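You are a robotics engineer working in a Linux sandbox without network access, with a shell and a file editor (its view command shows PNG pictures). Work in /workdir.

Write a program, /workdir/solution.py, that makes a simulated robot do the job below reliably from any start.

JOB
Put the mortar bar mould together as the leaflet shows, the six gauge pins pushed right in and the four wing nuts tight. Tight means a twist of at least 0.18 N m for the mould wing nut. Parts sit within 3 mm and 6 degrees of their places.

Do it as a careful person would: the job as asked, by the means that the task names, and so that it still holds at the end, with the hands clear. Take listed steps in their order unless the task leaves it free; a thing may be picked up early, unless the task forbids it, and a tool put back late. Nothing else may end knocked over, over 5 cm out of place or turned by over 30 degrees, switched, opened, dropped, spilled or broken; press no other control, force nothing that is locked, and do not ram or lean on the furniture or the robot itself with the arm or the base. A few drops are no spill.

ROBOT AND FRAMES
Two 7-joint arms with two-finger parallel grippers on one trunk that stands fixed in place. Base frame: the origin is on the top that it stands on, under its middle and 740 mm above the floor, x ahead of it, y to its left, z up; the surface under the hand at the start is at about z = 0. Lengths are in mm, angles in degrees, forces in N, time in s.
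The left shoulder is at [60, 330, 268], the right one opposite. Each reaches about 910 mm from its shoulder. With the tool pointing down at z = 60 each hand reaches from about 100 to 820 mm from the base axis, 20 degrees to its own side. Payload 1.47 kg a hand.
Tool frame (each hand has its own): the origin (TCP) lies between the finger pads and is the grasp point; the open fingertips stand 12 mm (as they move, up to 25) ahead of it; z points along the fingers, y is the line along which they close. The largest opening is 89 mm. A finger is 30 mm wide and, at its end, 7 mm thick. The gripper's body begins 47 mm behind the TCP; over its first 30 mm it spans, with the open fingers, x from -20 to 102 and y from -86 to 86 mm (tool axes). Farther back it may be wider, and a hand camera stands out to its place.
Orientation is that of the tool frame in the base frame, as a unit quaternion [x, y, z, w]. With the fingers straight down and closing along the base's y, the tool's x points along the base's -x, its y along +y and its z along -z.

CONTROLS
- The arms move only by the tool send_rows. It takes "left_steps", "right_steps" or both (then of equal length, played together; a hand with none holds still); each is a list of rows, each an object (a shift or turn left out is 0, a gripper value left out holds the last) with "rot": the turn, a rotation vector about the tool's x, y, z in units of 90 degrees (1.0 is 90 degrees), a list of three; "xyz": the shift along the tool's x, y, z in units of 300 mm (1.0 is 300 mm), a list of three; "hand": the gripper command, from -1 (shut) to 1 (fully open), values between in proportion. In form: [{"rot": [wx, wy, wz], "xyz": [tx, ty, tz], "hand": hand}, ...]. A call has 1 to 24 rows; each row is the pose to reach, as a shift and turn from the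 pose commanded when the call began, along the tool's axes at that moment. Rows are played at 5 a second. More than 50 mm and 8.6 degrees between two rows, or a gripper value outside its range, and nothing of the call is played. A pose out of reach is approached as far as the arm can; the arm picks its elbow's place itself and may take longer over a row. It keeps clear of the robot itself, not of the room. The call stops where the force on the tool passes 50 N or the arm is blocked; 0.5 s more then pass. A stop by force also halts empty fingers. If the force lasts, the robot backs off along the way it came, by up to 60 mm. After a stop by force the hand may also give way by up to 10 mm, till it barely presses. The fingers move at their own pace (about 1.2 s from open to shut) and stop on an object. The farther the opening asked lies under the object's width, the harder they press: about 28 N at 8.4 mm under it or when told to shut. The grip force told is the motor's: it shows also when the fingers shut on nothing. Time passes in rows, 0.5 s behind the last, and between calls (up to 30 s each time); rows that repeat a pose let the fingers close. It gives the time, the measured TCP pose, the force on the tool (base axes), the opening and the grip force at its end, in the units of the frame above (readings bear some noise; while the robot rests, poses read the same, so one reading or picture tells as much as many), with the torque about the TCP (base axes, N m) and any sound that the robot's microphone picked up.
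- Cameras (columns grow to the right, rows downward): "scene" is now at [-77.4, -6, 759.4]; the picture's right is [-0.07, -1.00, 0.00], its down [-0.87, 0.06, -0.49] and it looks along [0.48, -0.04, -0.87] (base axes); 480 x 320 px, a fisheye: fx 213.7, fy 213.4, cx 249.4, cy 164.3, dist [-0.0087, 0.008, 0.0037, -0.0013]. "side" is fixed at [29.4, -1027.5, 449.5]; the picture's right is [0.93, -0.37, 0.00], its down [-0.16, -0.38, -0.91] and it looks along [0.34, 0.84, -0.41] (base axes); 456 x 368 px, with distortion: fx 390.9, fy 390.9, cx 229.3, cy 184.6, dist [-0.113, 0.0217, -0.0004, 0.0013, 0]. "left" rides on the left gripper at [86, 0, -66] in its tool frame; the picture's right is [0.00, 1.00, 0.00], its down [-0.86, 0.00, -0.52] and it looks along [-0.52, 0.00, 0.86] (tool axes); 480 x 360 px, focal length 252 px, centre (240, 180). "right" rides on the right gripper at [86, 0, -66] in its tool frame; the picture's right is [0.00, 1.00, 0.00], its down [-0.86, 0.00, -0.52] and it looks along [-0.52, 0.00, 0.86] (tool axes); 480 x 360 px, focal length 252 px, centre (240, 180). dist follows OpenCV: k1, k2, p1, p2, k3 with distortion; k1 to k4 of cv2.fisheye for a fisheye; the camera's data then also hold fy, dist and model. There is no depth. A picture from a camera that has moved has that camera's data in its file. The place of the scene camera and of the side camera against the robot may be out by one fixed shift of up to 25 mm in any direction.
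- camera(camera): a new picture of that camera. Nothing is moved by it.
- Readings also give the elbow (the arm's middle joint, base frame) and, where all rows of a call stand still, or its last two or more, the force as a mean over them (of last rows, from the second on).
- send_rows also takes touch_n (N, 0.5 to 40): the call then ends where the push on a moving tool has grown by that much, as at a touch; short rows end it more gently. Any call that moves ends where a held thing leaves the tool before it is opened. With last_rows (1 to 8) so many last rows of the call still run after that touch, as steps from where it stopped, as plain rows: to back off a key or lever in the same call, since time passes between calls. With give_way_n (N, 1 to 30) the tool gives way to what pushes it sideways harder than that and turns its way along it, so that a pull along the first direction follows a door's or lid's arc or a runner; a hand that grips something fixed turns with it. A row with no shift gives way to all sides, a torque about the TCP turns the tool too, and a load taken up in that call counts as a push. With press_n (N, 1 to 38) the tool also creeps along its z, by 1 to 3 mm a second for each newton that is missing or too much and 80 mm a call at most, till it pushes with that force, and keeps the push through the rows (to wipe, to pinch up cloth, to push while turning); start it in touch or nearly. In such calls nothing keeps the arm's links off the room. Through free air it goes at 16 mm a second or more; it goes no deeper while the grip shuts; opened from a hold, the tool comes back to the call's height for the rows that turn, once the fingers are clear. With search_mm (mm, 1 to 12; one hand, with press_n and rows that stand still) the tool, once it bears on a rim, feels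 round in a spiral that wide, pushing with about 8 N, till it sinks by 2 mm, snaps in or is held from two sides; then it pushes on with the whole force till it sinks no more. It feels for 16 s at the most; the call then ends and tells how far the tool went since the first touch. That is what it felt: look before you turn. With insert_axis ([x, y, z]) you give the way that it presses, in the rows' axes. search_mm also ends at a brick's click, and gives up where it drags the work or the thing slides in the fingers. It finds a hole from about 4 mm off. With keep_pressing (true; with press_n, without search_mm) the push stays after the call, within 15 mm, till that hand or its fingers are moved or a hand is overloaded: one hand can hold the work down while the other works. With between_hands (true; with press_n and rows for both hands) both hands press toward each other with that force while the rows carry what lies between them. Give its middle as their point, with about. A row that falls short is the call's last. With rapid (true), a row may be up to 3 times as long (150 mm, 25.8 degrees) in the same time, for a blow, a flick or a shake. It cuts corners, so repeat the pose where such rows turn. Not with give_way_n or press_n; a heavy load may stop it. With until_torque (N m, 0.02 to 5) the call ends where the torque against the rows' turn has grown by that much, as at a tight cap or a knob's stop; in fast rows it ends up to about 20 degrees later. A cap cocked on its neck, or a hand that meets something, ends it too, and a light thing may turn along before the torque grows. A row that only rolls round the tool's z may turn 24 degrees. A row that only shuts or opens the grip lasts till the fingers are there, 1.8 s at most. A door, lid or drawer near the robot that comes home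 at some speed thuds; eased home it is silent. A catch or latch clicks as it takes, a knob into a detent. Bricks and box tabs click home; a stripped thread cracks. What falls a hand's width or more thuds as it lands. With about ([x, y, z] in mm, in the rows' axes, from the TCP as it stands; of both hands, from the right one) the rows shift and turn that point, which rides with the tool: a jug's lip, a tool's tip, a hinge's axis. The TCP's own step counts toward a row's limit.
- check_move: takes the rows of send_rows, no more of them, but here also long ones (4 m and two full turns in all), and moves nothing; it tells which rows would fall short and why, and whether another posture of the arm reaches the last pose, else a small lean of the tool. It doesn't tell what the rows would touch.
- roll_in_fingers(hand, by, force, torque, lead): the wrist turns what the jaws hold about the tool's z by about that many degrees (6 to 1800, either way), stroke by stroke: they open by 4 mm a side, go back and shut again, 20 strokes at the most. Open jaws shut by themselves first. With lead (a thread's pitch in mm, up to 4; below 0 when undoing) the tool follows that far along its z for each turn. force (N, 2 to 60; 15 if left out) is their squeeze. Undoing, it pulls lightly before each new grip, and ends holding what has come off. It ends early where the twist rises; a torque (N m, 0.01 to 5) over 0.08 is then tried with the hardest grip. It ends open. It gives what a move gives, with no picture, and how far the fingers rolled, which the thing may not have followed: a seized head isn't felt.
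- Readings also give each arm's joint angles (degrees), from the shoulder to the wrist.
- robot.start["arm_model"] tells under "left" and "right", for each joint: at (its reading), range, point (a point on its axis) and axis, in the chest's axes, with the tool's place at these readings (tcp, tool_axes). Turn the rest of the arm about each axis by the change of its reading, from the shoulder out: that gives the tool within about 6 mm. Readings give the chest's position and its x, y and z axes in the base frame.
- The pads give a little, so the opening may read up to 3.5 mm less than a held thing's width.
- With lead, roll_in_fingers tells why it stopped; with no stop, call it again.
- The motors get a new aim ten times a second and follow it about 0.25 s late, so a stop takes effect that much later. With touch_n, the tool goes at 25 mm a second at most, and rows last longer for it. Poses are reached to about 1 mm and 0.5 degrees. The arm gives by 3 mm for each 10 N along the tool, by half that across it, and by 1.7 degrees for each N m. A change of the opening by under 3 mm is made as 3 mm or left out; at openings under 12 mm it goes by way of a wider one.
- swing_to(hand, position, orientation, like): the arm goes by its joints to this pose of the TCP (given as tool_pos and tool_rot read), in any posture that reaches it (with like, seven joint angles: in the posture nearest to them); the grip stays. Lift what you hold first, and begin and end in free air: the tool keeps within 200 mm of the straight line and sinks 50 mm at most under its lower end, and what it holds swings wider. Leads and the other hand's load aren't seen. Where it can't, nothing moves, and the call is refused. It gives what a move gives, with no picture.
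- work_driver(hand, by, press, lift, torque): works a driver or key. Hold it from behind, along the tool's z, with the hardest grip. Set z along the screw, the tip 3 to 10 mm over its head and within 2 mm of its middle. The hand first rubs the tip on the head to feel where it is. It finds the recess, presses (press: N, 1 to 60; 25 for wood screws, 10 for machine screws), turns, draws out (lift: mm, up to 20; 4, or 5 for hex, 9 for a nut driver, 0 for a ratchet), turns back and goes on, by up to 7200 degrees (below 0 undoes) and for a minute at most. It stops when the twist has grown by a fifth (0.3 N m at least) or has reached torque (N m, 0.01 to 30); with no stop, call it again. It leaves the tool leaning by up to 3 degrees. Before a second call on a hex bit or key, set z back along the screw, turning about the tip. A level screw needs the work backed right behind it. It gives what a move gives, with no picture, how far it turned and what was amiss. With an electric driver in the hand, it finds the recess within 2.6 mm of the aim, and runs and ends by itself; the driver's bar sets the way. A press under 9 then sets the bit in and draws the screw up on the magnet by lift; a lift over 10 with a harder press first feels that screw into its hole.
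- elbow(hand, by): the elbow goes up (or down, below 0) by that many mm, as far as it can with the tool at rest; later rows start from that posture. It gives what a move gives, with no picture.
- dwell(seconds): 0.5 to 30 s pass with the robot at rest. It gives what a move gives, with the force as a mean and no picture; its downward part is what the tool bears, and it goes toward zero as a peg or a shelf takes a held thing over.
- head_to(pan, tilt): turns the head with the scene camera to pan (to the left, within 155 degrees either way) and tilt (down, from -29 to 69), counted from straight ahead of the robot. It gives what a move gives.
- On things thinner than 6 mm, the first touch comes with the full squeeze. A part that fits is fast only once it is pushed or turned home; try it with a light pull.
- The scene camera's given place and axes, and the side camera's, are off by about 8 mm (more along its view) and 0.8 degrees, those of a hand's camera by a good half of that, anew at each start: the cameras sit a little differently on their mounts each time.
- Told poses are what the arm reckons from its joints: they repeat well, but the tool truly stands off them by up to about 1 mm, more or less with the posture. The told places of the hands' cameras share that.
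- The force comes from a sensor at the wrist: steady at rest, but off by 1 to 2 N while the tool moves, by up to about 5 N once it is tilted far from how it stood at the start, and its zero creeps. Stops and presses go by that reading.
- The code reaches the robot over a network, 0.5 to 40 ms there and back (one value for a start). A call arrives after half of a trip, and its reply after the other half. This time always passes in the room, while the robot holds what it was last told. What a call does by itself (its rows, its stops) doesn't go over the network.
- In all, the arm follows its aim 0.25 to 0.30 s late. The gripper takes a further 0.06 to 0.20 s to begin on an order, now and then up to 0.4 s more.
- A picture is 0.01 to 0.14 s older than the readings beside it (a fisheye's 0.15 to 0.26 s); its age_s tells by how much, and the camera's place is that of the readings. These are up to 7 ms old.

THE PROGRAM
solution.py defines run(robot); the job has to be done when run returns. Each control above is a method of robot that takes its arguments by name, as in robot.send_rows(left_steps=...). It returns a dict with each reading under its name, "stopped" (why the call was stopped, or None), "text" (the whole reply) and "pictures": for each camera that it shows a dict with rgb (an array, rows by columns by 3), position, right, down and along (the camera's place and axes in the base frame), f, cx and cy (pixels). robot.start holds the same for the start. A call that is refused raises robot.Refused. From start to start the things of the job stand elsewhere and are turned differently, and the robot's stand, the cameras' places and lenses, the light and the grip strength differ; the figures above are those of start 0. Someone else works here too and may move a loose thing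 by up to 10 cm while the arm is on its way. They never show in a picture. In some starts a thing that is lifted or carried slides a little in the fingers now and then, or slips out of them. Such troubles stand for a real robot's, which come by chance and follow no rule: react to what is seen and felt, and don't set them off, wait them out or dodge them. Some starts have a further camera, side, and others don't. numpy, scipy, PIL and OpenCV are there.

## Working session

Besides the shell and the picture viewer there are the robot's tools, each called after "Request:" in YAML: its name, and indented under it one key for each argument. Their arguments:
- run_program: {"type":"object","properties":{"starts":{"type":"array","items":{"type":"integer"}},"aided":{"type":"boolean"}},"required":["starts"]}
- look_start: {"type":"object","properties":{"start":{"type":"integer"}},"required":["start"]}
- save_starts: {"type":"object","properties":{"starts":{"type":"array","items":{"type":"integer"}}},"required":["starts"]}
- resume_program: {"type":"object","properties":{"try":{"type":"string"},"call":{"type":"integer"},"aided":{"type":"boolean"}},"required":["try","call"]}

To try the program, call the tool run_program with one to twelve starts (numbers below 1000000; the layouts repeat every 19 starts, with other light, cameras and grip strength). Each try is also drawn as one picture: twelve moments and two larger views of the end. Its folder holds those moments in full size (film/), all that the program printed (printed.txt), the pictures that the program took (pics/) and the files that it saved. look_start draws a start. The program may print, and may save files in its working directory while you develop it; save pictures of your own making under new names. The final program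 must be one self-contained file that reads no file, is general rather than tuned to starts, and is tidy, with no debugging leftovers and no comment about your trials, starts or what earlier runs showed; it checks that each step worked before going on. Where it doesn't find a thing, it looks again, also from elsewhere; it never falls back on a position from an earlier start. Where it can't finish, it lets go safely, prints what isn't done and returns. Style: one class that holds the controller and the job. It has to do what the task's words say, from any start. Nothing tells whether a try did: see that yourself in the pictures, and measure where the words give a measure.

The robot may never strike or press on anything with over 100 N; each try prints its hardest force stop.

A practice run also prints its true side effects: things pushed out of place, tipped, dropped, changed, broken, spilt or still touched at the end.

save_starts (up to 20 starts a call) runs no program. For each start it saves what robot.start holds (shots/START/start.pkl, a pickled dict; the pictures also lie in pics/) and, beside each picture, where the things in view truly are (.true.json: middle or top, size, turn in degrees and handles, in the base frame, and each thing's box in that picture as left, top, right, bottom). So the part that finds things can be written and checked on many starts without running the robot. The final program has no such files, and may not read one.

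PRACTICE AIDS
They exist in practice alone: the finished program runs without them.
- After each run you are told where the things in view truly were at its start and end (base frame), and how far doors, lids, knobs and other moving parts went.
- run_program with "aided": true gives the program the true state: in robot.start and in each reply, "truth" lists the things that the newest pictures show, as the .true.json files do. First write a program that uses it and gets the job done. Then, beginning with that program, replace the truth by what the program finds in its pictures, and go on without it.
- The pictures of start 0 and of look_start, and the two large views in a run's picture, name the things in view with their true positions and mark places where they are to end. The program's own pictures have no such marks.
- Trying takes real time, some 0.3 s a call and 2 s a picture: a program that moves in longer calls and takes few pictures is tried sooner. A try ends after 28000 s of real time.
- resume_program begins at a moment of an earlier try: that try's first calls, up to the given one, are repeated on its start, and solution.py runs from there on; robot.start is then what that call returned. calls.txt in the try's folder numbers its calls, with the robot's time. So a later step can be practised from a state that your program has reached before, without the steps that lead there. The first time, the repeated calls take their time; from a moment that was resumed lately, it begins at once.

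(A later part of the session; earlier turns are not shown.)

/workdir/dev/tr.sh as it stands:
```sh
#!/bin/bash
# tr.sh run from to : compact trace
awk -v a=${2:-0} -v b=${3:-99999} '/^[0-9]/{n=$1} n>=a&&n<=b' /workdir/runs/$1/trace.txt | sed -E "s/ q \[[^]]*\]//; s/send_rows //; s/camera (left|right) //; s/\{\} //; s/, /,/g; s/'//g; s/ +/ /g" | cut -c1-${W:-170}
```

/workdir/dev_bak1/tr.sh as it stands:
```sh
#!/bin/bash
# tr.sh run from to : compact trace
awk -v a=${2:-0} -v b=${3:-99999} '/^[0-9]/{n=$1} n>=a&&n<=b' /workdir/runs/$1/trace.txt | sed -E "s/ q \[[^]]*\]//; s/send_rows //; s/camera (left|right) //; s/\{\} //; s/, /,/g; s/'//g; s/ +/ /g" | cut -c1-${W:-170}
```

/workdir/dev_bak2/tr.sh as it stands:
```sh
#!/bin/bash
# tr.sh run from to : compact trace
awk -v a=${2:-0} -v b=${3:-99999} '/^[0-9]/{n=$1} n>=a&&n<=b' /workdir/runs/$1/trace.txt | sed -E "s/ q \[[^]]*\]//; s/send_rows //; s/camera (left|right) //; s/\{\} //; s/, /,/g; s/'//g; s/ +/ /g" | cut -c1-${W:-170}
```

```bash
cd /workdir/dev; cat i_see.py g_holds.py
```

```text
    # ------------------------------------------------------------ seeing the mould and the load

    def fit_mould(self, view, pose, reaches=(6, 4, 3, 2, 1.5)):
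        """Fit the base near a pose, with its walls, and its end plates with their play on the studs."""
        level = shift(z=-pose[2, 3]) @ pose
        start = inv(view.camera) @ level
        others = [planes for part in self.loose for planes in placed_solids(SHAPES[part.kind], inv(view.camera) @ part.pose)]
        others += [planes for i in self.fitted['pin'] for planes in placed_solids(SHAPES['pin'], start @ PLACES['pin'][i])]
        others += [prism_solid(ngon(19, 8), 0, 28, start @ PLACES['nut'][i]) for i in self.fitted['nut']]

        def plates(x):
            return [place @ flat(*x[4 + 3 * i:7 + 3 * i]) for i, place in enumerate(PLACES['plate'])]

        def layout(x):
            base = start @ flat(*x[:4])
            bodies = [(SHAPES['base'], base)] + [(SHAPES['plate'], base @ plates(x)[i]) for i in self.fitted['plate']]
            bodies += [(WALL_TOP, base @ wall_place(plates(x), i)) for i in self.fitted['wall']]
            solids = [placed_solids(*body) for body in bodies]
            return [(view, *body, others + sum(solids[1:k] + solids[k + 1:], []), False) for k, body in enumerate(bodies)]

        result = fit(layout, (4, 4, 2, 0.4) + (0.3, 0.3, 0.15) * 2, reaches)
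        result.base, result.plates = level @ flat(*result.x[:4]), plates(result.x)
        return result

    def sight_mould(self, view, needed=True):
        """Bring the mould's place up to date; the job goes back to planning if it has been moved."""
        result = self.fit_mould(view, self.base)
        if result.score > 0.56:
            self.base, self.plates = result.base, result.plates
        elif needed:
            self.base_lost = True
            raise Mishap('the base is not where it was')

    def guess_mould(self, view):
        """The likeliest places of the mould within a hand's width or so of where it was."""
        bodies = [(SHAPES['base'], np.eye(4))] + [(SHAPES['plate'], PLACES['plate'][i]) for i in self.fitted['plate']]
        body = joined(bodies + [(WALL_TOP, PLACES['wall'][i]) for i in self.fitted['wall']])
        slides, leads = plane_grid((-120, 121), (-120, 121), 5.0).reshape(-1, 3), []
        for yaw in range(-30, 31, 3):
            pose = self.base @ turn(z=yaw)
            edges = seen_edges(view, body, inv(view.camera) @ pose, own=True)
            poses = np.repeat(pose[None], len(slides), axis=0)
            poses[:, :3, 3] += slides
            merit = edge_scores(view, edges.points[::3], edges.tangents[::3], inv(view.camera) @ poses, 2.5)[0].mean(1)
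            leads.append((merit.max(), poses[merit.argmax()]))
        return [pose for _, pose in sorted(leads, key=lambda lead: -lead[0])[:4]]

    def find_mould(self):
        """Look for the base all round the place where it was."""
        view = self.look_at(self.base[:3, 3], (340, 400), (12, 28), lambda pose: self.dice.uniform(0, 2))
        found = max((self.fit_mould(view, pose) for pose in [self.base] + self.guess_mould(view)),
                    key=lambda result: result.evidence)
        # An edge is easily taken for the next one beside it.
        slips = [(0, 0), (12, 0), (-12, 0), (0, 10), (0, -10), (0, 50), (0, -50)]
        found = max((self.fit_mould(view, found.base @ shift(*slip)) for slip in slips), key=lambda result: result.evidence)
        if found.score < 0.6:
            raise Mishap('the base is not to be seen')
        self.base, self.plates, self.base_lost = found.base, found.plates, False
        self.take_stock(view)

    def sight_nut(self, view, i):
        """How the nut on a stud is turned and how high it stands; it is struck off if it isn't there."""
        fits = [fit_flat(view, 'nut', self.seat('nut', i) @ flat(0, 0, yaw, height), (), (0.6, 0.6, 8, 2), (3, 2, 1.5))
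                for yaw in range(0, 180, 15) for height in (0.5, THREAD_START - 0.5)]
        best = max(fits, key=lambda found: found.score)
        if best.score < 0.45 or not shows_brass(view, 'nut', best.pose):
            self.strike_off('nut', i)
        return best.pose

    def sight_pin(self, view, i):
        """How far a pin stands out from its seat; it is struck off if it isn't there."""
        seat, plate = self.seat('pin', i), self.base @ self.plates[i // 3]
        blockers = placed_solids(SHAPES['plate'], inv(view.camera) @ plate)
        fits = []
        for out, roll in itertools.product((0, 4, 8, 12), (0, 30)):
            pose = seat @ shift(x=-out) @ turn(x=roll)
            found = fit(lambda x: [(view, SHAPES['pin'], inv(view.camera) @ pose @ nudge(x), blockers, False)],
                        (3, 0.5, 0.3, 10, 2, 2), (3, 2, 1.5))
            fits.append(Bag(score=found.score - 0.004 * out, out=out - found.x[0], pose=pose @ nudge(found.x)))
        best = max(fits, key=lambda found: found.score)
        if best.score < 0.4 or not shows_brass(view, 'pin', best.pose):
            self.strike_off('pin', i)
        return best.out

    def strike_off(self, kind, i):
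        self.fitted[kind].discard(i)
        if kind == 'nut':
            self.tight.discard(i)
        self.lose(self.seat(kind, i))
        raise Mishap(f'a {kind} is missing from the mould')

    def screens(self, view):
        """What may hide parts of the load from the camera: the fingers and the end plates."""
        solids = [box_solid(box, view.tool) for box in finger_boxes(view.width)]
        solids += [box_solid((-100, 100, -6, 2, 0, 38), self.base @ self.plates[i]) for i in self.fitted['plate']]
        return [planes @ view.camera for planes in solids]

    def fit_load(self, view, grip, spread, lean=np.eye(4)):
        """Fit the load between the fingers; it can slide on the pads and swivel about them."""
        mount, body = inv(view.camera) @ view.tool, CLOSE_SHAPES[self.load.kind]
        screens, pivot = self.screens(view), shift(self.load.pad[0], 0, self.load.pad[1])

        def moved(x):
            return pivot @ nudge(x[:6]) @ inv(pivot) @ grip

        result = fit(lambda x: [(view, body, mount @ moved(x) @ lean @ turn(z=sum(x[6:])), screens, True)],
                     spread, (7, 5, 3, 2, 1.5))
        result.grip = moved(result.x)
        return result

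    def guess_load(self, view):
        """The likeliest grips among many that have slid and swivelled."""
        load, mount = self.load, inv(view.camera) @ view.tool
        body, pivot = CLOSE_SHAPES[load.kind], shift(load.pad[0], 0, load.pad[1])
        screens = self.screens(view)
        slides = plane_grid((-14, 14.1), (-10, 14.1), 1.0).reshape(-1, 3)[:, [0, 2, 1]]
        leads = []
        for pitch in np.arange(-15, 15.1, 1.0):
            grip = pivot @ turn(y=pitch) @ inv(pivot) @ load.grip
            edges = seen_edges(view, body, mount @ grip, screens, True)
            grips = np.repeat(grip[None], len(slides), axis=0)
            grips[:, :3, 3] += slides
            evidence, _ = edge_scores(view, edges.points[::2], edges.tangents[::2], mount @ grips, 1.5)
            merit = evidence.sum(axis=1) / np.sqrt(evidence.shape[1] + 10)
            leads.append((merit.max(), grips[merit.argmax()]))
        return [grip for _, grip in sorted(leads, key=lambda lead: -lead[0])[:5]]

    def sight_load(self, view, fresh=False):
        """Find how the load sits between the fingers, and note if it had better be taken anew."""
        load, play = self.load, np.array(PLAY[self.load.kind])
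        leans, spread = (NUT_ROLLS, np.append(play, 3)) if load.stance == 'lying nut' else ([np.eye(4)], play)
        seen = max((self.fit_load(view, load.grip, spread, lean) for lean in leans), key=lambda result: result.score)
        if load.kind not in HALF:
            # One camera can't tell which way a small part has slid, only that it has.
            load.astray |= bool(seen.score < 0.45 or abs(seen.x[0]) > 1.3 or abs(seen.x[4]) > 4)
            load.grip = load.grip if load.astray else seen.grip
            return seen
        kept = self.fit_load(view, load.grip, play * ((1, 1, 1, 1, 0.2, 1) if fresh else (0.02, 1, 0.02, 1, 0.02, 1)))
        if max(kept.score, seen.score) < 0.7:
            others = [self.fit_load(view, grip, play) for grip in self.guess_load(view)]
            seen = max(others + [seen], key=lambda result: result.evidence)
        best = seen if seen.evidence > kept.evidence + 0.06 * kept.count else kept
        if best.score > 0.45 and (fresh or best is seen):
            load.grip = best.grip
        load.astray |= bool(best.score < 0.45 or swing_angle(load.grip, load.taken) > 9)
        return best


# ---------------------------------------------------------------- ways to take hold of the parts

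def hold(rest, point, yaw, pitch, pad, width, opening, cost, final=True):
    """A grip (the part's frame in the tool's frame) that puts a spot of the pads on a point of the resting part."""
    tool = shift(*point) @ turn(z=yaw) @ DOWN @ turn(y=pitch) @ shift(-pad[0], 0, -pad[1])
    return Bag(grip=inv(tool) @ rest, pad=pad, pitch=pitch, width=width, opening=opening, cost=cost, final=final)


def low_pad(pitch, depth, width):
    """The spot (x, z) well inside a pitched pad that lies depth above the pad's lowest corner."""
    sin, cos = abs(np.sin(np.radians(pitch))), np.cos(np.radians(pitch))
    inward = min(depth / (1.6 * sin + 0.25 * cos), 15.0) if pitch else 15.0
    return np.sign(pitch) * (inward - 15), fingertip(width) - (depth - inward * sin) / cos


def bar_holds(width):
    """Over the middle, where a bar hangs level; with the camera dipped it sees the bar's near end best."""
    ways = [(-12, 0), (0, 0.7), (15, 1.2), (30, 1.4), (45, 2.2)]
    return [hold(np.eye(4), (0, 0, 26), yaw, pitch, (0, 13), width, opening, cost + extra)
            for yaw in (0, 180) for pitch, cost in ways for opening, extra in ((36, 0), (24, 1))]


def drag_holds(kind):
    """Near either end of a bar: good for sliding it along the bench only."""
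    length, half = HALF[kind]
    return [hold(np.eye(4), (share * length, 0, 30), yaw, pitch, (0, 13), 2 * half, 28, abs(pitch) / 30)
            for share in (-0.92, -0.76, -0.6, 0.6, 0.76, 0.92) for yaw in (0, 180) for pitch in (0, 7, -7, 14, -14, 25)]


def pin_holds():
    """By the head; a hold that is to push the pin home leaves the shoulder free."""
    ways = [(-17.5, 180, 0, 0), (-17.5, 0, 0, 0.7), (-14.5, 180, 15, 1.5), (-14.5, 0, -15, 2)]
    holds = [hold(PIN_LYING, (x, 0, 7), yaw, pitch, low_pad(pitch, 5.2, 16), 16, opening, cost + extra)
             for x, yaw, pitch, cost in ways for opening, extra in ((32, 0), (24, 1))]
    return holds + [hold(PIN_LYING, (-8, 0, 7), yaw, pitch, low_pad(pitch, 6, 16), 16, 32, 1 + abs(pitch) / 30, False)
                    for yaw in (0, 180) for pitch in (0, 20, -20, 40)]


def lying_nut_holds():
    """By the wing tips, so that pitching the tool stands the nut up; the others only serve to move it."""
    ways = [(-90, 0, 0), (-90, -12, 0.3), (-90, -24, 1), (-90, -35, 2), (90, 25, 3), (90, 35, 3), (90, 45, 4)]
    moves = [(90, 0, 1), (90, 12, 1.5), (90, -20, 2), (-90, 12, 1.5), (-90, 25, 2.2), (-90, 40, 3)]
    holds = [hold(NUT_LYING, (0, -4.5, 3), yaw, pitch, low_pad(pitch, 3.3, 36), 36, 50, cost, (yaw, pitch, cost) in ways)
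             for yaw, pitch, cost in ways + moves]
    return holds + [hold(NUT_LYING, (0, 0, 3), yaw, pitch, low_pad(pitch, 3.3, 21), 21, 34, 2 + pitch / 10, False)
                    for yaw in (0, 180) for pitch in (0, 8)]


def nut_holds():
    """By the hub, or else by the wing tips."""
    holds = [hold(np.eye(4), (0, 0, 6), yaw, pitch, low_pad(pitch, 4.5 if pitch else 2.8, 12), 12, 30, abs(pitch) / 20)
             for yaw in (0, 180) for pitch in (0, 20, -20, 40)]
    return holds + [hold(np.eye(4), (0, 0, 14.5), yaw, pitch, low_pad(pitch, 10, 36), 36, 50, 1.5 + pitch / 20)
                    for yaw in (90, -90) for pitch in (0, 20)]


def pinches(part, along):
    """Holds from all sides, at steps from a direction, that only serve to get a small part out of a tight spot."""
    holds, points = [], carry(part.pose, SHAPES[part.kind].points)
    for yaw in along + np.arange(0, 360, 15):
        turned = carry(turn(z=-yaw), points)
        low, high = turned.min(axis=0), turned.max(axis=0)
        heavy = carry(turn(z=-yaw) @ part.pose, (-8, 0, 0) if part.kind == 'pin' else (0, 0, 9))
        point = carry(turn(z=yaw), (heavy[0], (low[1] + high[1]) / 2, part.floor + 6))
        opening, askew = 6 * np.ceil((high[1] - low[1] + 9) / 6), abs(wrap(yaw - heading(part.pose), 90))
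        for pitch, aside in [(0, x) for x in range(-12, 13, 2)] + [(-20, 0), (20, 0), (40, 0)]:
            pad = np.add(low_pad(pitch, 5, 16), (aside, 0))
            cost = askew / 15 + abs(aside) / 6 + abs(pitch) / 30
            holds.append(hold(part.pose, point, yaw, pitch, pad, None, opening, cost, False))
    return holds


def presses(part, along):
    """Holds that only set the tips of the shut fingers on top of a small part."""
    top = carry(part.pose, CROWNS[stance(part)])
    return [hold(part.pose, top, yaw, 0, (x, fingertip(0)), None, 0, abs(x) / 6, False)
            for yaw in along + np.arange(0, 360, 30) for x in range(-12, 13, 3)]


CROWNS = {'pin': (-8, 0, 7), 'nut': (0, 0, 21), 'lying nut': (0, 6, 6), 'upturned nut': (0, 0, 0)}
HOLDS = {'plate': bar_holds(12), 'wall': bar_holds(10), 'pin': pin_holds(), 'nut': nut_holds(),
         'lying nut': lying_nut_holds()}
RESTS = {'plate': np.eye(4), 'wall': np.eye(4), 'pin': PIN_LYING, 'nut': np.eye(4), 'lying nut': NUT_LYING,
         'upturned nut': NUT_UPTURNED}
SPINS = {'plate': (0,), 'wall': (0, 180), 'pin': (0,), 'nut': range(0, 360, 15)}
HOVER = shift(z=100)
PLAY = {'plate': (2, 0.3, 1, 0.1, 1, 0.2), 'wall': (2, 0.3, 1, 0.1, 1, 0.2),
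        'pin': (1.5, 0.2, 0.02, 5, 0.7, 0.7), 'nut': (1.5, 0.2, 0.02, 0.7, 1.5, 2)}
THREAD_START = 6.0
PIN_OUT = shift(x=-27)
NUT_CLEAR = 48.0
TIGHT = 0.33
TURNING = shift(z=5.5 + fingertip(12)) @ DOWN
PULLING = shift(z=3.5 + fingertip(6)) @ DOWN


def trailing(stud, way, drag_radius=110.0):
    """How the base slides and turns when it is pulled by a stud, all in its own frame."""
    lever = np.array([-stud[1], stud[0]]) / drag_radius
    slide = np.linalg.solve(np.eye(2) + np.outer(lever, lever), way)
    return flat(*slide, np.degrees(lever @ slide / drag_radius))


def stance(part):
    if part.kind == 'nut' and part.pose[2, 2] < 0.5:
        return 'lying nut' if is_lying(part.kind, part.pose) else 'upturned nut'
    return part.kind


def approach(kind, seat, grip):
    """The tool's poses on the way that brings a held part from above to its seat."""
    if kind == 'pin':
        return [seat @ step @ inv(grip) for step in (shift(20, 0, 72), shift(z=32) @ PIN_OUT, PIN_OUT, np.eye(4))]
    if kind == 'nut':
        return descent(shift(z=THREAD_START) @ seat @ inv(grip))
    # From a little aside and toward the camera, the bar doesn't hide what it has to go onto.
    aside = shift(30 * np.sign(grip[0, 0]), 24, 76)
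    return [seat @ step @ inv(grip) for step in (aside, shift(z=60), np.eye(4))]


def descent(tool):
    return [HOVER @ tool, shift(z=45) @ tool, tool]
```

```bash
cd /workdir/dev; W=200 ./tr.sh 041_start10 50 64; W=200 ./tr.sh 041_start11 425 512 | grep -v "# load\|# mould" | head -150
```

```text
50 v013 [survey,persist,search]
 # PULL left 2 [ 23. -31. 0.] [ 27. -27.] -2 0 [50 t=74.7 real=129]
51 left 1 t 106.3 [341.0,578.1,249.8] F [-0.6,-0.5,0.4] T [0.09,-0.07,0.03] w 30.4 0.0 
52 swing_to left 0 t 110.2 [380.9,175.0,179.5] F [-0.6,-0.2,0.2] T [0.03,-0.09,0.0] w 30.4 0.0 
53 v014 [advance,advance,make_room]
 # mould 0.94 309 [ 0.05 -0.09 -0.07 -0.05 0. 0. 0. 0. 0. 0. ] err[ -1.2 0.2 -33.1] yaw-0.2 tilt0
54 left 6 t 112.1 [381.5,174.5,98.9] F [-0.6,-0.4,0.5] T [0.06,-0.1,0.0] w 30.4 0.0 
55 left 5 {touch_n: 6} t 113.6 [381.7,174.4,79.0] F [-0.4,-0.1,0.3] T [0.01,-0.06,0.0] w 30.4 0.0 
56 left 1 t 115.2 [381.7,174.4,79.0] F [-0.9,0.3,0.0] T [0.02,-0.08,0.01] w 5.2 26.8 
57 left 14 {touch_n: 30} t 116.9 [382.0,174.2,78.8] F [-0.8,0.6,0.7] T [0.0,-0.04,0.02] w 5.2 27.5 stopped in row 6 (left hand): the force on the tool changed by as much as was asked; the c 
58 left 1 t 118.1 [382.2,174.1,78.9] F [-0.5,0.0,0.1] T [0.0,-0.07,0.0] w 30.1 0.1 
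59 left 7 t 120.0 [380.5,175.1,179.4] F [-0.4,-0.2,0.1] T [0.03,-0.06,0.0] w 30.1 0.1 
 # STEP make_room (plate,) None 120.0
60 left 1 t 121.7 [380.5,175.1,179.1] F [-0.7,-0.3,0.0] T [0.03,-0.11,0.0] w 87.7 0.0 
61 swing_to left 0 t 123.0 [310.0,227.4,310.9] F [-0.4,-0.2,-0.2] T [0.04,-0.06,0.01] w 87.7 0.1 
62 left 1 t 123.7 [310.2,227.1,310.8] F [-0.2,0.1,-0.2] T [-0.01,-0.04,0.0] w 87.7 0.1 
63 v015 [find_mould,find_mould,look_at]
 # FOUND [285.5 255.5] 6.8 err[ -0.5 0.5 -32.9] yaw-0.2 tilt0 [63 t=123.7 real=163]
 # PULL left 2 [ 23. -31. 0.] [ 27. -27.] -2 0 [63 t=123.7 real=199]
64 left 1 t 155.3 [310.2,227.0,311.3] F [-0.3,-0.6,0.0] T [0.08,-0.06,0.01] w 29.5 0.0 
425 right 1 t 733.0 [337.6,-7.7,24.7] F [0.3,-0.8,-0.1] T [0.09,0.06,-0.04] w 16.0 18.9 
426 right 7 t 734.9 [337.2,-8.1,125.4] F [0.8,-0.7,-0.1] T [0.09,0.13,-0.04] w 16.0 18.7 
427 v100 [fit_next,pick_up,pick_up]
428 swing_to right 0 t 738.8 [280.6,-175.2,121.9] F [-0.3,-0.3,-0.1] T [0.02,0.0,-0.04] w 16.0 18.3 
429 v101 [advance,fit_next,deliver]
430 right 5 t 740.7 [254.6,-136.7,81.2] F [-0.1,-0.5,-0.4] T [0.07,0.01,-0.04] w 16.0 19.1 
431 right 3 t 741.8 [253.5,-134.1,49.4] F [0.0,-0.4,-0.3] T [0.05,0.02,-0.04] w 16.0 18.6 
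432 right 3 t 743.0 [255.7,-138.1,48.9] F [0.3,-0.7,-0.6] T [0.09,0.08,-0.04] w 16.0 18.3 
433 right 24 {touch_n: 8} t 748.4 [258.1,-141.9,49.0] F [0.3,-0.8,0.6] T [0.04,0.04,-0.04] w 16.0 18.2 
434 right 24 {touch_n: 6} t 751.0 [263.0,-147.3,49.1] F [-0.1,-0.3,-0.1] T [-0.04,0.01,-0.04] w 16.0 19.0 stopped in row 10 (right hand): the force on the tool changed by as much as was asked; the 
435 right 24 {touch_n: 6} t 752.0 [263.2,-147.5,49.0] F [-3.3,0.2,3.2] T [-0.13,0.0,-0.11] w 16.0 18.5 stopped in row 3 (right hand): the force on the tool changed by as much as was asked; the 
436 right 24 {touch_n: 6} t 754.1 [264.9,-150.6,48.6] F [-0.3,0.2,0.3] T [0.07,0.03,-0.04] w 16.0 18.3 stopped in row 8 (right hand): the force on the tool changed by as much as was asked; the 
437 right 24 {touch_n: 6} t 755.2 [265.2,-150.7,48.7] F [-3.1,0.9,0.8] T [0.05,0.09,-0.09] w 16.0 18.5 stopped in row 3 (right hand): the force on the tool changed by as much as was asked; the 
438 right 24 t 760.5 [256.9,-136.5,49.1] F [-0.1,-0.7,0.0] T [0.09,0.01,-0.04] w 16.0 18.6 
439 right 1 t 761.2 [255.2,-135.1,48.0] F [0.1,-0.8,-0.3] T [0.11,0.04,-0.04] w 16.0 18.3 
440 right 3 t 762.4 [256.5,-137.8,47.7] F [0.2,-0.2,-0.1] T [0.02,0.05,-0.04] w 16.0 18.5 
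441 right 24 {touch_n: 8} t 767.7 [258.2,-142.4,48.2] F [0.5,-0.6,-1.0] T [0.09,0.08,-0.04] w 16.0 18.7 
442 right 24 {touch_n: 6} t 771.0 [263.9,-149.6,48.3] F [0.0,-1.2,0.1] T [0.02,-0.03,-0.05] w 16.0 17.9 stopped in row 14 (right hand): the force on the tool changed by as much as was asked; the 
443 right 24 {touch_n: 6} t 772.1 [264.1,-149.6,48.4] F [-3.0,0.5,1.3] T [0.09,0.08,-0.11] w 16.0 18.9 stopped in row 3 (right hand): the force on the tool changed by as much as was asked; the 
444 right 24 {touch_n: 6} t 773.1 [263.9,-149.6,48.2] F [-1.5,-2.8,0.6] T [0.02,0.0,-0.1] w 16.0 19.1 stopped in row 2 (right hand): the force on the tool changed by as much as was asked; the 
445 right 24 {touch_n: 6} t 774.0 [264.0,-149.4,48.2] F [-1.5,-3.4,1.6] T [0.02,0.01,-0.11] w 16.0 18.6 stopped in row 2 (right hand): the force on the tool changed by as much as was asked; the 
446 right 24 t 779.3 [256.4,-134.8,47.6] F [0.1,-0.4,-0.1] T [0.06,0.04,-0.02] w 16.0 18.4 
447 right 1 t 780.0 [254.7,-133.5,49.9] F [0.1,-0.3,-0.5] T [0.03,0.03,-0.04] w 16.0 18.7 
448 right 3 t 781.1 [254.9,-138.6,50.6] F [-0.1,-0.4,-0.4] T [0.04,0.01,-0.03] w 16.0 19.1 
449 right 24 {touch_n: 8} t 785.8 [256.3,-139.8,48.9] F [-0.5,0.3,-0.5] T [0.02,0.04,-0.04] w 16.0 18.7 stopped in row 21 (right hand): the force on the tool changed by as much as was asked; the 
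450 right 24 {touch_n: 6} t 787.0 [256.8,-139.4,48.9] F [-2.7,1.5,-0.3] T [0.09,0.06,-0.08] w 16.0 18.7 stopped in row 3 (right hand): the force on the tool changed by as much as was asked; the 
451 right 24 t 792.3 [255.9,-136.6,48.0] F [0.3,-0.3,-0.3] T [0.03,0.06,-0.03] w 16.0 18.9 
452 right 1 t 793.0 [255.8,-134.5,48.8] F [0.3,-0.5,-0.3] T [0.05,0.06,-0.04] w 16.0 18.6 
453 right 3 t 794.1 [256.6,-137.0,48.9] F [-0.1,-0.4,-0.2] T [0.04,0.01,-0.04] w 16.0 18.7 
454 right 24 {touch_n: 8} t 798.6 [258.5,-139.3,48.0] F [-2.1,0.3,-0.5] T [0.08,0.07,-0.09] w 16.0 18.3 stopped in row 20 (right hand): the force on the tool changed by as much as was asked; the 
455 right 24 {touch_n: 6} t 801.0 [262.6,-146.0,47.0] F [-5.1,0.7,0.5] T [0.06,0.11,-0.15] w 16.0 18.3 stopped in row 9 (right hand): the force on the tool changed by as much as was asked; the 
456 right 24 {touch_n: 6} t 802.0 [262.8,-145.9,47.0] F [-5.7,-1.1,1.4] T [0.04,0.03,-0.18] w 16.0 18.7 stopped in row 2 (right hand): the force on the tool changed by as much as was asked; the 
457 right 24 {touch_n: 6} t 803.1 [262.8,-145.9,47.0] F [-1.2,-1.0,0.0] T [0.03,0.08,-0.1] w 16.0 19.0 stopped in row 3 (right hand): the force on the tool changed by as much as was asked; the 
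458 right 24 {touch_n: 6} t 804.5 [262.8,-146.0,47.0] F [-1.7,-0.6,2.4] T [-0.01,0.05,-0.09] w 16.0 18.7 stopped in row 5 (right hand): the force on the tool changed by as much as was asked; the 
459 right 24 t 809.8 [255.7,-136.5,46.4] F [0.5,-0.5,-0.4] T [0.07,0.09,-0.04] w 16.0 18.2 
460 right 1 t 810.5 [252.6,-136.8,48.2] F [0.1,-0.6,-0.5] T [0.07,0.05,-0.04] w 16.0 19.1 
461 right 3 t 811.7 [254.1,-138.6,48.9] F [0.2,-0.7,-0.5] T [0.09,0.06,-0.04] w 16.0 18.9 
462 right 24 {touch_n: 8} t 816.2 [256.5,-139.8,48.2] F [-1.7,2.4,-0.7] T [0.1,0.05,-0.02] w 16.0 18.7 stopped in row 20 (right hand): the force on the tool changed by as much as was asked; the 
463 right 24 {touch_n: 6} t 819.1 [262.6,-147.8,47.9] F [-0.3,2.1,-1.8] T [0.19,0.09,-0.01] w 16.0 18.2 stopped in row 12 (right hand): the force on the tool changed by as much as was asked; the 
464 right 24 {touch_n: 6} t 820.0 [262.7,-147.7,47.8] F [-0.4,0.1,-0.7] T [0.08,0.07,-0.04] w 16.0 18.4 stopped in row 2 (right hand): the force on the tool changed by as much as was asked; the 
465 right 24 {touch_n: 6} t 821.2 [262.7,-147.6,47.8] F [-1.7,-0.4,2.6] T [0.01,0.0,-0.07] w 16.0 18.6 stopped in row 3 (right hand): the force on the tool changed by as much as was asked; the 
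466 right 24 {touch_n: 6} t 822.1 [262.7,-147.4,47.6] F [-1.4,-3.3,3.6] T [-0.08,-0.05,-0.13] w 16.0 18.4 stopped in row 2 (right hand): the force on the tool changed by as much as was asked; the 
467 right 24 t 827.5 [255.4,-134.9,45.8] F [-0.4,-0.1,-0.3] T [0.0,-0.04,-0.05] w 16.0 18.6 
 # MISHAP Mishap(the pin did not go in) [fit_next,deliver,insert_pin]
468 right 14 {touch_n: 20} t 830.8 [255.4,-135.1,114.1] F [0.2,-0.5,-0.6] T [0.05,0.07,-0.05] w 16.0 19.2 
 # ASIDE pin True 2 [468 t=830.8 real=1728]
469 swing_to right 0 t 839.9 [336.3,5.4,125.2] F [-0.2,-0.6,-0.4] T [0.06,-0.01,-0.05] w 16.0 18.7 (DEV,[-7,0,7,0,0,0,0])
470 v102 [deliver,set_aside,set_aside]
471 right 6 t 841.6 [337.1,5.7,36.7] F [0.0,-0.5,0.0] T [0.05,0.01,-0.03] w 16.0 18.5 
472 right 13 {touch_n: 4} t 844.8 [336.7,5.1,25.2] F [-0.1,-0.9,1.0] T [0.07,-0.01,-0.04] w 16.0 18.5 
473 right 1 t 845.9 [336.4,5.1,23.8] F [-0.1,-0.5,0.1] T [0.05,0.01,-0.04] w 31.6 0.0 
474 right 3 t 847.1 [336.8,5.2,124.5] F [0.2,-0.3,0.1] T [0.01,0.05,-0.05] w 31.6 0.0 
 # STEP fit_next (pin,) False 847.1
 # PICK right pin [316. -1. 7.] 0 32 True 3.0
475 right 1 t 848.5 [336.8,5.2,124.1] F [0.1,-0.3,0.1] T [0.01,0.04,-0.05] w 51.5 0.1 
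476 swing_to right 0 t 849.3 [336.6,6.4,125.4] F [0.0,-0.3,-0.5] T [0.02,0.02,-0.04] w 51.5 0.0 
477 v103 [pick_up,grasp,locate]
478 right 1 t 850.9 [336.6,6.1,125.2] F [0.1,-0.1,-0.5] T [-0.01,0.03,-0.04] w 31.6 0.0 
479 right 5 t 852.4 [336.7,4.5,64.7] F [0.2,-0.3,-0.2] T [0.01,0.06,-0.04] w 31.6 0.0 
480 v104 [pick_up,pick_up,grasp]
481 right 1 t 853.4 [336.4,5.4,57.5] F [0.1,-0.3,-0.6] T [0.03,0.04,-0.04] w 31.6 0.2 
482 right 7 {touch_n: 6} t 855.3 [336.0,5.4,25.5] F [-0.2,-0.4,-0.1] T [0.02,-0.01,-0.04] w 31.6 0.1 
483 right 1 t 857.1 [335.9,5.3,25.4] F [-0.3,-0.3,0.2] T [0.01,-0.01,-0.04] w 16.0 16.5 
484 right 7 t 859.1 [336.0,4.8,125.6] F [0.1,-0.1,-0.5] T [0.0,0.03,-0.04] w 16.0 16.3 
485 v105 [fit_next,pick_up,pick_up]
486 swing_to right 0 t 862.2 [281.7,-175.7,121.7] F [-0.1,-0.6,-0.5] T [0.06,0.02,-0.03] w 16.0 16.5 
487 v106 [advance,fit_next,deliver]
488 right 5 t 864.0 [254.4,-137.5,81.8] F [-0.2,-0.8,-0.4] T [0.09,0.0,-0.04] w 16.0 16.3 
489 right 3 t 865.1 [253.3,-135.4,49.8] F [0.1,-0.4,-0.6] T [0.02,0.05,-0.05] w 16.0 16.4 
490 right 3 t 866.2 [256.3,-138.0,49.8] F [0.0,-0.3,-0.4] T [0.02,0.03,-0.05] w 16.0 16.3 
491 right 24 {touch_n: 8} t 871.6 [258.8,-142.2,50.9] F [-0.2,-0.5,-0.2] T [0.06,0.0,-0.06] w 16.0 16.5 
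492 right 24 {touch_n: 6} t 875.9 [267.3,-154.3,50.2] F [-0.5,-0.4,0.2] T [0.0,-0.07,-0.04] w 16.0 17.0 stopped in row 19 (right hand): the force on the tool changed by as much as was asked; the 
493 right 24 {touch_n: 6} t 878.7 [268.6,-156.2,50.1] F [-0.6,0.6,2.4] T [0.0,-0.04,-0.04] w 16.0 16.8 stopped in row 11 (right hand): the force on the tool changed by as much as was asked; the 
494 right 1 t 880.0 [268.4,-157.3,49.1] F [-0.5,-0.3,-0.2] T [0.01,-0.05,-0.04] w 31.6 0.1 
495 right 3 t 881.2 [256.0,-140.4,48.8] F [-0.1,-0.3,-0.2] T [0.02,0.0,-0.05] w 31.6 0.1 
496 right 1 t 882.5 [256.3,-140.8,48.7] F [0.2,-0.5,-0.5] T [0.04,0.06,-0.05] w 0.0 22.7 
497 right 15 {touch_n: 7} t 885.5 [261.0,-147.5,48.6] F [-0.5,0.3,0.1] T [0.04,0.06,-0.05] w 0.0 22.1 stopped in row 12 (right hand): the force on the tool changed by as much as was asked; the 
498 right 1 t 886.2 [257.5,-139.5,50.0] F [0.0,-0.1,0.1] T [-0.01,0.02,-0.04] w 0.0 22.6 
499 right 3 t 887.3 [256.9,-139.5,129.8] F [0.2,-0.2,0.0] T [0.0,0.05,-0.05] w 0.0 22.3 
 # STEP fit_next (pin,) True 887.3
500 right 1 t 889.3 [256.9,-139.4,129.7] F [0.3,-0.5,0.0] T [0.05,0.07,-0.05] w 88.1 0.0 
501 swing_to right 0 t 892.0 [460.1,-359.5,179.8] F [0.0,-0.3,-0.1] T [0.0,0.03,-0.06] w 88.1 0.0 (DEV,[7,0,-7,0,1,0,0])
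502 right 1 t 892.7 [460.1,-359.5,179.8] F [0.0,-0.3,-0.1] T [-0.01,0.03,-0.06] w 88.1 0.1 
503 v107 [advance,inspect_pins,look_at]
 # pin 0 1.3 err[-0.8 1.4 -0.1] yaw-1.7 tilt15
 # pin 1 -0.0 err[-0.1 1.3 -0.1] yaw0.3 tilt15
 # pin 2 1.4 err[-0.5 2.1 -0.1] yaw0.3 tilt15
 # STEP inspect_pins (0,) True 892.7
504 swing_to right 0 t 895.5 [339.5,-174.0,146.1] F [0.0,-0.3,-0.5] T [0.02,0.03,-0.05] w 88.1 0.0 
505 right 1 t 897.0 [339.4,-173.9,146.1] F [0.0,-0.4,-0.3] T [0.04,0.03,-0.05] w 88.1 0.0 
506 v108 [advance,inspect_pins,look_at]
 # pin 3 0.6 err[-0.6 -0.5 -0.8] yaw-0.6 tilt15
 # pin 4 -0.2 err[-0.8 -0.7 -0.8] yaw0.4 tilt3
 # MISHAP Mishap(a pin is missing from the mould) [inspect_pins,sight_pin,sight_pin,strike_off]
507 swing_to right 0 t 898.9 [397.9,-250.0,195.0] F [-0.1,0.1,0.0] T [-0.05,0.01,-0.06] w 88.1 0.0 
508 right 1 t 899.6 [398.0,-250.2,195.0] F [0.1,0.0,0.0] T [-0.03,0.04,-0.05] w 88.1 0.1 
509 v109 [search,look_down,look_at]
 # RETRIEVE pin [ 257. -152. 7.] 0.0 0 [509 t=899.6 real=1852]
510 swing_to right 0 t 902.8 [304.5,-178.8,142.8] F [0.1,-0.6,-0.2] T [0.04,0.03,-0.07] w 88.1 0.0 
511 right 1 t 903.5 [304.7,-179.0,142.8] F [-0.2,-0.5,-0.1] T [0.04,-0.02,-0.08] w 88.1 0.0 
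512 v110 [retrieve,look_down,look_at]
 # MISHAP Mishap(the pin is not where it was) [fit_next,retrieve,retrieve]
 # RETRIEVE pin [ 283. -177. 7.] 0.0 0 [512 t=903.5 real=1858]
```

```bash
cd /workdir/dev; cat v.py; cat dbg.py; cat z_dev.py; Z=2 python3 v.py 041_start11 108
```

```text
"python3 v.py run n n n : pictures with model overlay"
from dbg import *
run=sys.argv[1]; ims=[]; scale=int(os.environ.get('Z',1))
for n in sys.argv[2:]:
    j,v,d=restore(f'/workdir/runs/{run}/v{int(n):03d}.pkl'); C=inv(v.camera)
    if os.environ.get('RAW'): ims.append(cv2.resize(v.rgb,None,fx=scale,fy=scale,interpolation=cv2.INTER_CUBIC)); continue
    try:
        if j.load: j.sight_load(v)
    except Mishap as m: print(m)
    r=j.fit_mould(v,j.base); print(n,d['where'],'mould',round(r.score,2),r.count)
    if r.score>.5: j.base,j.plates=r.base,r.plates
    I={}
    things=[(k,j.seat(k,i)) for k in('wall','pin') for i in j.fitted[k]]+[('plate',j.base@j.plates[i]) for i in j.fitted['plate']]
    bl=[p for k,t in things for p in placed_solids(SHAPES[k],C@t)]
    draw([(v,SHAPES['base'],C@j.base,bl,False)]+[(v,SHAPES[k],C@t,[],False) for k,t in things if k=='plate'],scale,(255,0,0),I)
    draw([(v,SHAPES[p.kind],C@p.pose,[],False) for p in j.loose],scale,(0,0,255),I)
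    if j.load: draw([(v,SHAPES[j.load.kind],C@v.tool@j.load.grip,[],False)],scale,(255,255,0),I)
    ims+=list(I.values())
sheet(ims,'/workdir/pics/s.png',min(len(ims),3 if scale==1 else 2),1)
import pickle,sys,glob,os,time,json
sys.path.insert(0,'/workdir/dev')
from sheet import sheet
SRC=''.join(open(f).read() for f in sorted(glob.glob('/workdir/dev/[a-i]_*.py'))+['/workdir/dev/z_dev.py']); open('/tmp/all.py','w').write(SRC)
exec(compile(SRC,'/tmp/all.py','exec'))
np.set_printoptions(precision=2,suppress=True,linewidth=200)
S=lambda s:pickle.load(open(f'/workdir/shots/{s}/start.pkl','rb'))
def draw(items,scale=2,colour=(255,0,0),ims=None):
    ims={} if ims is None else ims
    for view,body,local,bl,own in items:
        if id(view) not in ims: ims[id(view)]=cv2.resize(view.rgb,None,fx=scale,fy=scale,interpolation=cv2.INTER_CUBIC)
        im=ims[id(view)]; e=seen_edges(view,body,local,bl,own)
        for p in (e.pixels+.5)*scale-.5: cv2.circle(im,(int(round(p[0])),int(round(p[1]))),0 if scale<3 else 1,colour,-1)
    return list(ims.values())
def restore(path):
    d=pickle.load(open(path,'rb')); j=Dev.__new__(Dev); vars(j).update(d['state']); j.dice=np.random.default_rng(0); [vars(j).setdefault(*kv) for kv in dict(vain=[],home=j.base,roomy=set(),pulls=0,margin=0.,spilt=True,tints={h:(.3,5.) for h in HANDS}).items()]; [vars(p).setdefault('floor',0.) for p in j.loose]
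    j.robot=Bag(truth=d['truth'],camera=lambda camera:{'pictures':{camera:d['picture']}},calls=0,T=0,f=open('/dev/null','w'))
    v=None
    if d['camera']!='scene': v=j.look(); v.rgb=d['picture']['rgb']
    return j,v,d
def shots(run,word=''):
    out=[]
    for p in sorted(glob.glob(f'/workdir/runs/{run}/v*.pkl')):
        if word in ' '.join(pickle.load(open(p,'rb'))['where']): out.append(p)
    return out
def layout(s):
    "all true things of a layout"
    T={}
    for f in glob.glob(f'/workdir/shots/{s%19}/pics/*.true.json'):
        for t in json.load(open(f))['things']: T[tuple(t['centre'])]=t
    return list(T.values())

import pickle, time, os, copy, traceback
np.set_printoptions(precision=2,suppress=True,linewidth=200)
NAMES={'plate':'end plate','wall':'mould wall','pin':'gauge pin','nut':'mould wing nut'}
class Spy:
    "logs pictures, states and truth for offline work"
    def __init__(s,robot):
        s.r=robot; s.Refused=robot.Refused; s.start=robot.start; s.truth=robot.start.get('truth'); s.job=None; s.n=0; s.T=time.time(); s.calls=0; s.f=open('trace.txt','w')
    def __getattr__(s,name):
        def call(**k):
            s.calls+=1
            try: o=getattr(s.r,name)(**k)
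            except s.r.Refused as e:
                print(s.calls,name,'REFUSED',e,np.round(k.get('like',[])),np.round(k.get('position',[])),file=s.f,flush=True); raise
            j=s.job
            if name=='camera':
                s.truth=o.get('truth'); s.n+=1
                where=[f.name for f in traceback.extract_stack() if f.name not in('call','look','<module>')][-3:]
                pickle.dump(dict(picture=o['pictures'][k['camera']],camera=k['camera'],truth=s.truth,state=j.snapshot(),where=where,call=s.calls),open(f'v{s.n:03d}.pkl','wb'))
                print(s.calls,'camera',k['camera'],f'v{s.n:03d}',where,file=s.f,flush=True)
            elif name!='check_move':
                h=j.hand; extra=[l for l in o['text'].split('\n') if (':' not in l[:26] or l.startswith(('sound','heard'))) and 'joints allow' not in l and not l.startswith('stopped')]
                print(s.calls,name,h,len(k.get(h+'_steps',[])),{a:b for a,b in k.items() if a in('touch_n','press_n','search_mm','until_torque','give_way_n')},'t',o['t'],o[h+'_tool_pos'],'F',o[h+'_ft_force'],'T',o[h+'_wrist_torque'],'w',o[h+'_width'],o[h+'_grip_force'],'q',np.round(o[h+'_joint angles']).astype(int).tolist(),(o['stopped'] or '')[:90],extra or '',('DEV',np.round(np.subtract(o[h+'_joint angles'],k['like'])).astype(int).tolist()) if 'like' in k and np.abs(np.subtract(o[h+'_joint angles'],k['like'])).max()>4 else '',file=s.f,flush=True)
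            return o
        return call
class Dev(Assembler):
    def snapshot(s):
        d={k:v for k,v in vars(s).items() if k not in('robot','now','dice') and not callable(v)}
        d['now']={k:v for k,v in s.now.items() if k not in('pictures','truth')}
        return d
    def say(s,*a):
        print('   #',*a,f"[{s.robot.calls} t={s.now['t']} real={time.time()-s.robot.T:.0f}]",file=s.robot.f,flush=True)
    def truth(s,kind,spot):
        L=[t for t in s.robot.truth or [] if t['name']==NAMES.get(kind,'mould base')]
        if L:
            t=min(L,key=lambda t:np.linalg.norm(np.array(t['centre'])-spot)); return np.array(t['centre']),t['yaw'],t['tilt']
    def err(s,kind,pose):
        t=s.truth(kind,middle(kind,pose) if kind in BOXES else pose[:3,3])
        if t is None: return 'unseen'
        m=middle(kind,pose) if kind in BOXES else pose[:3,3]
        return f"err{np.round(m-t[0],1)} yaw{wrap(heading(pose)-t[1]-90*(kind=='plate'),180):.1f} tilt{t[2]}"
    def sight_load(s,view,fresh=False):
        g=s.load.grip
        try: r=super().sight_load(view,fresh)
        except Mishap as m: s.say(m); raise
        d=s.load.grip; p=np.array([s.load.pad[0],0,s.load.pad[1]]); e=d@inv(g)
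        print('   # load',s.load.kind,f'{r.score:.2f}',r.count,'ASTRAY '+str(r.x.round(1)) if s.load.astray else '','same' if d is g else np.append(carry(e,p)-p,rotvec(e)).round(1),s.err(s.load.kind,view.tool@d),file=s.robot.f,flush=True); return r
    def fit_mould(s,view,pose,*a):
        r=super().fit_mould(view,pose,*a); print('   # mould',f'{r.score:.2f}',r.count,r.x.round(2),s.err('base',r.base),file=s.robot.f,flush=True); return r
    def note(s,m):
        print('   # MISHAP',repr(m)[:150],[f.name for f in traceback.extract_tb(m.__traceback__)][3:],file=s.robot.f,flush=True)
        if not isinstance(m,Mishap): traceback.print_exc(file=s.robot.f)
    def advance(s):
        st=s.next_step(); r=super().advance(); print('   # STEP',st[0].__name__,st[1:],r,s.now['t'],file=s.robot.f,flush=True); return r
    def pick_up(s,p):
        print('   # PICK',p.hand,stance(p.part),p.part.spot.round(),p.hold.pitch,p.hold.opening,p.hold.final,round(p.cost,1),file=s.robot.f,flush=True); return super().pick_up(p)
    def set_aside(s):
        s.say('ASIDE',s.load.stance,s.load.astray,s.load.tries); return super().set_aside()
    def drag(s,p):
        s.say('DRAG',p.part.kind); return super().drag(p)
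    def feel_wings(s):
        r=super().feel_wings(); s.say('wings',round(r,1)); return r
    def plan_pull(s):
        r=super().plan_pull()
        if r: s.say('PULL',r.hand,r.stud,r.way.round(),(r.end[:2,3]-s.base[:2,3]).round(),round(heading(inv(s.base)@r.end)),r.cramped)
        return r
    def find_mould(s):
        s.fit_mould=lambda *a:Assembler.fit_mould(s,*a)
        try: super().find_mould()
        finally: del s.fit_mould
        s.say('FOUND',s.base[:2,3].round(1),round(heading(s.base),1),s.err('base',s.base))
    def retrieve(s,p):
        s.say('RETRIEVE',stance(p),p.spot.round(),p.floor,p.misses); return super().retrieve(p)
    def plan_retrieval(s,p):
        r=super().plan_retrieval(p); s.say('HOW',stance(p),p.spot.round(),r.hand,r.hold.pitch,r.hold.opening,np.round(r.hold.pad),r.way); return r
    def level_bar(s,seat):
        r=super().level_bar(seat); print('   # height',round(r,1),file=s.robot.f); return r
    def sight_nut(s,v,i):
        r=super().sight_nut(v,i); print('   # nut',i,r[2,3].round(1),s.err('nut',r),file=s.robot.f); return r
    def sight_pin(s,v,i):
        r=super().sight_pin(v,i); print('   # pin',i,round(r,1),s.err('pin',s.seat('pin',i)),file=s.robot.f); return r
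def resumed(robot,path):
    spy=Spy(robot); j=Dev.__new__(Dev); vars(j).update(pickle.load(open('/workdir/runs/'+path+'.pkl','rb'))['state']); [vars(j).setdefault(*kv) for kv in dict(vain=[],home=j.base,roomy={k for k in COUNT if j.fitted[k]},pulls=0,margin=0.,spilt=True,tints={h:(.3,5.) for h in HANDS}).items()]; [vars(p).setdefault('floor',0.) for p in j.loose]; j.robot=spy; spy.job=j; j.dice=np.random.default_rng(0); j.now=robot.start; j.skew=dict(j.offsets); j.aims={h:j.tool(h) for h in HANDS}; return j
def tell(j,w=''):
    print(w,j.reading('tool_pos'),'F',j.reading('ft_force'),'T',j.reading('wrist_torque'),'w',j.reading('width'),(j.now['stopped'] or '')[:230])
def true(j,kind):
    j.look(); p=j.tool()[:3,3]; L=[t for t in j.robot.truth if t['name']==NAMES[kind]]
    if L: t=min(L,key=lambda t:np.linalg.norm(np.array(t['centre'])-p)); print('   truth',t['centre'],t['yaw'],t['tilt'],t.get('foot_top_z'))
108 ['advance', 'inspect_pins', 'look_at'] mould 0.84 887
```

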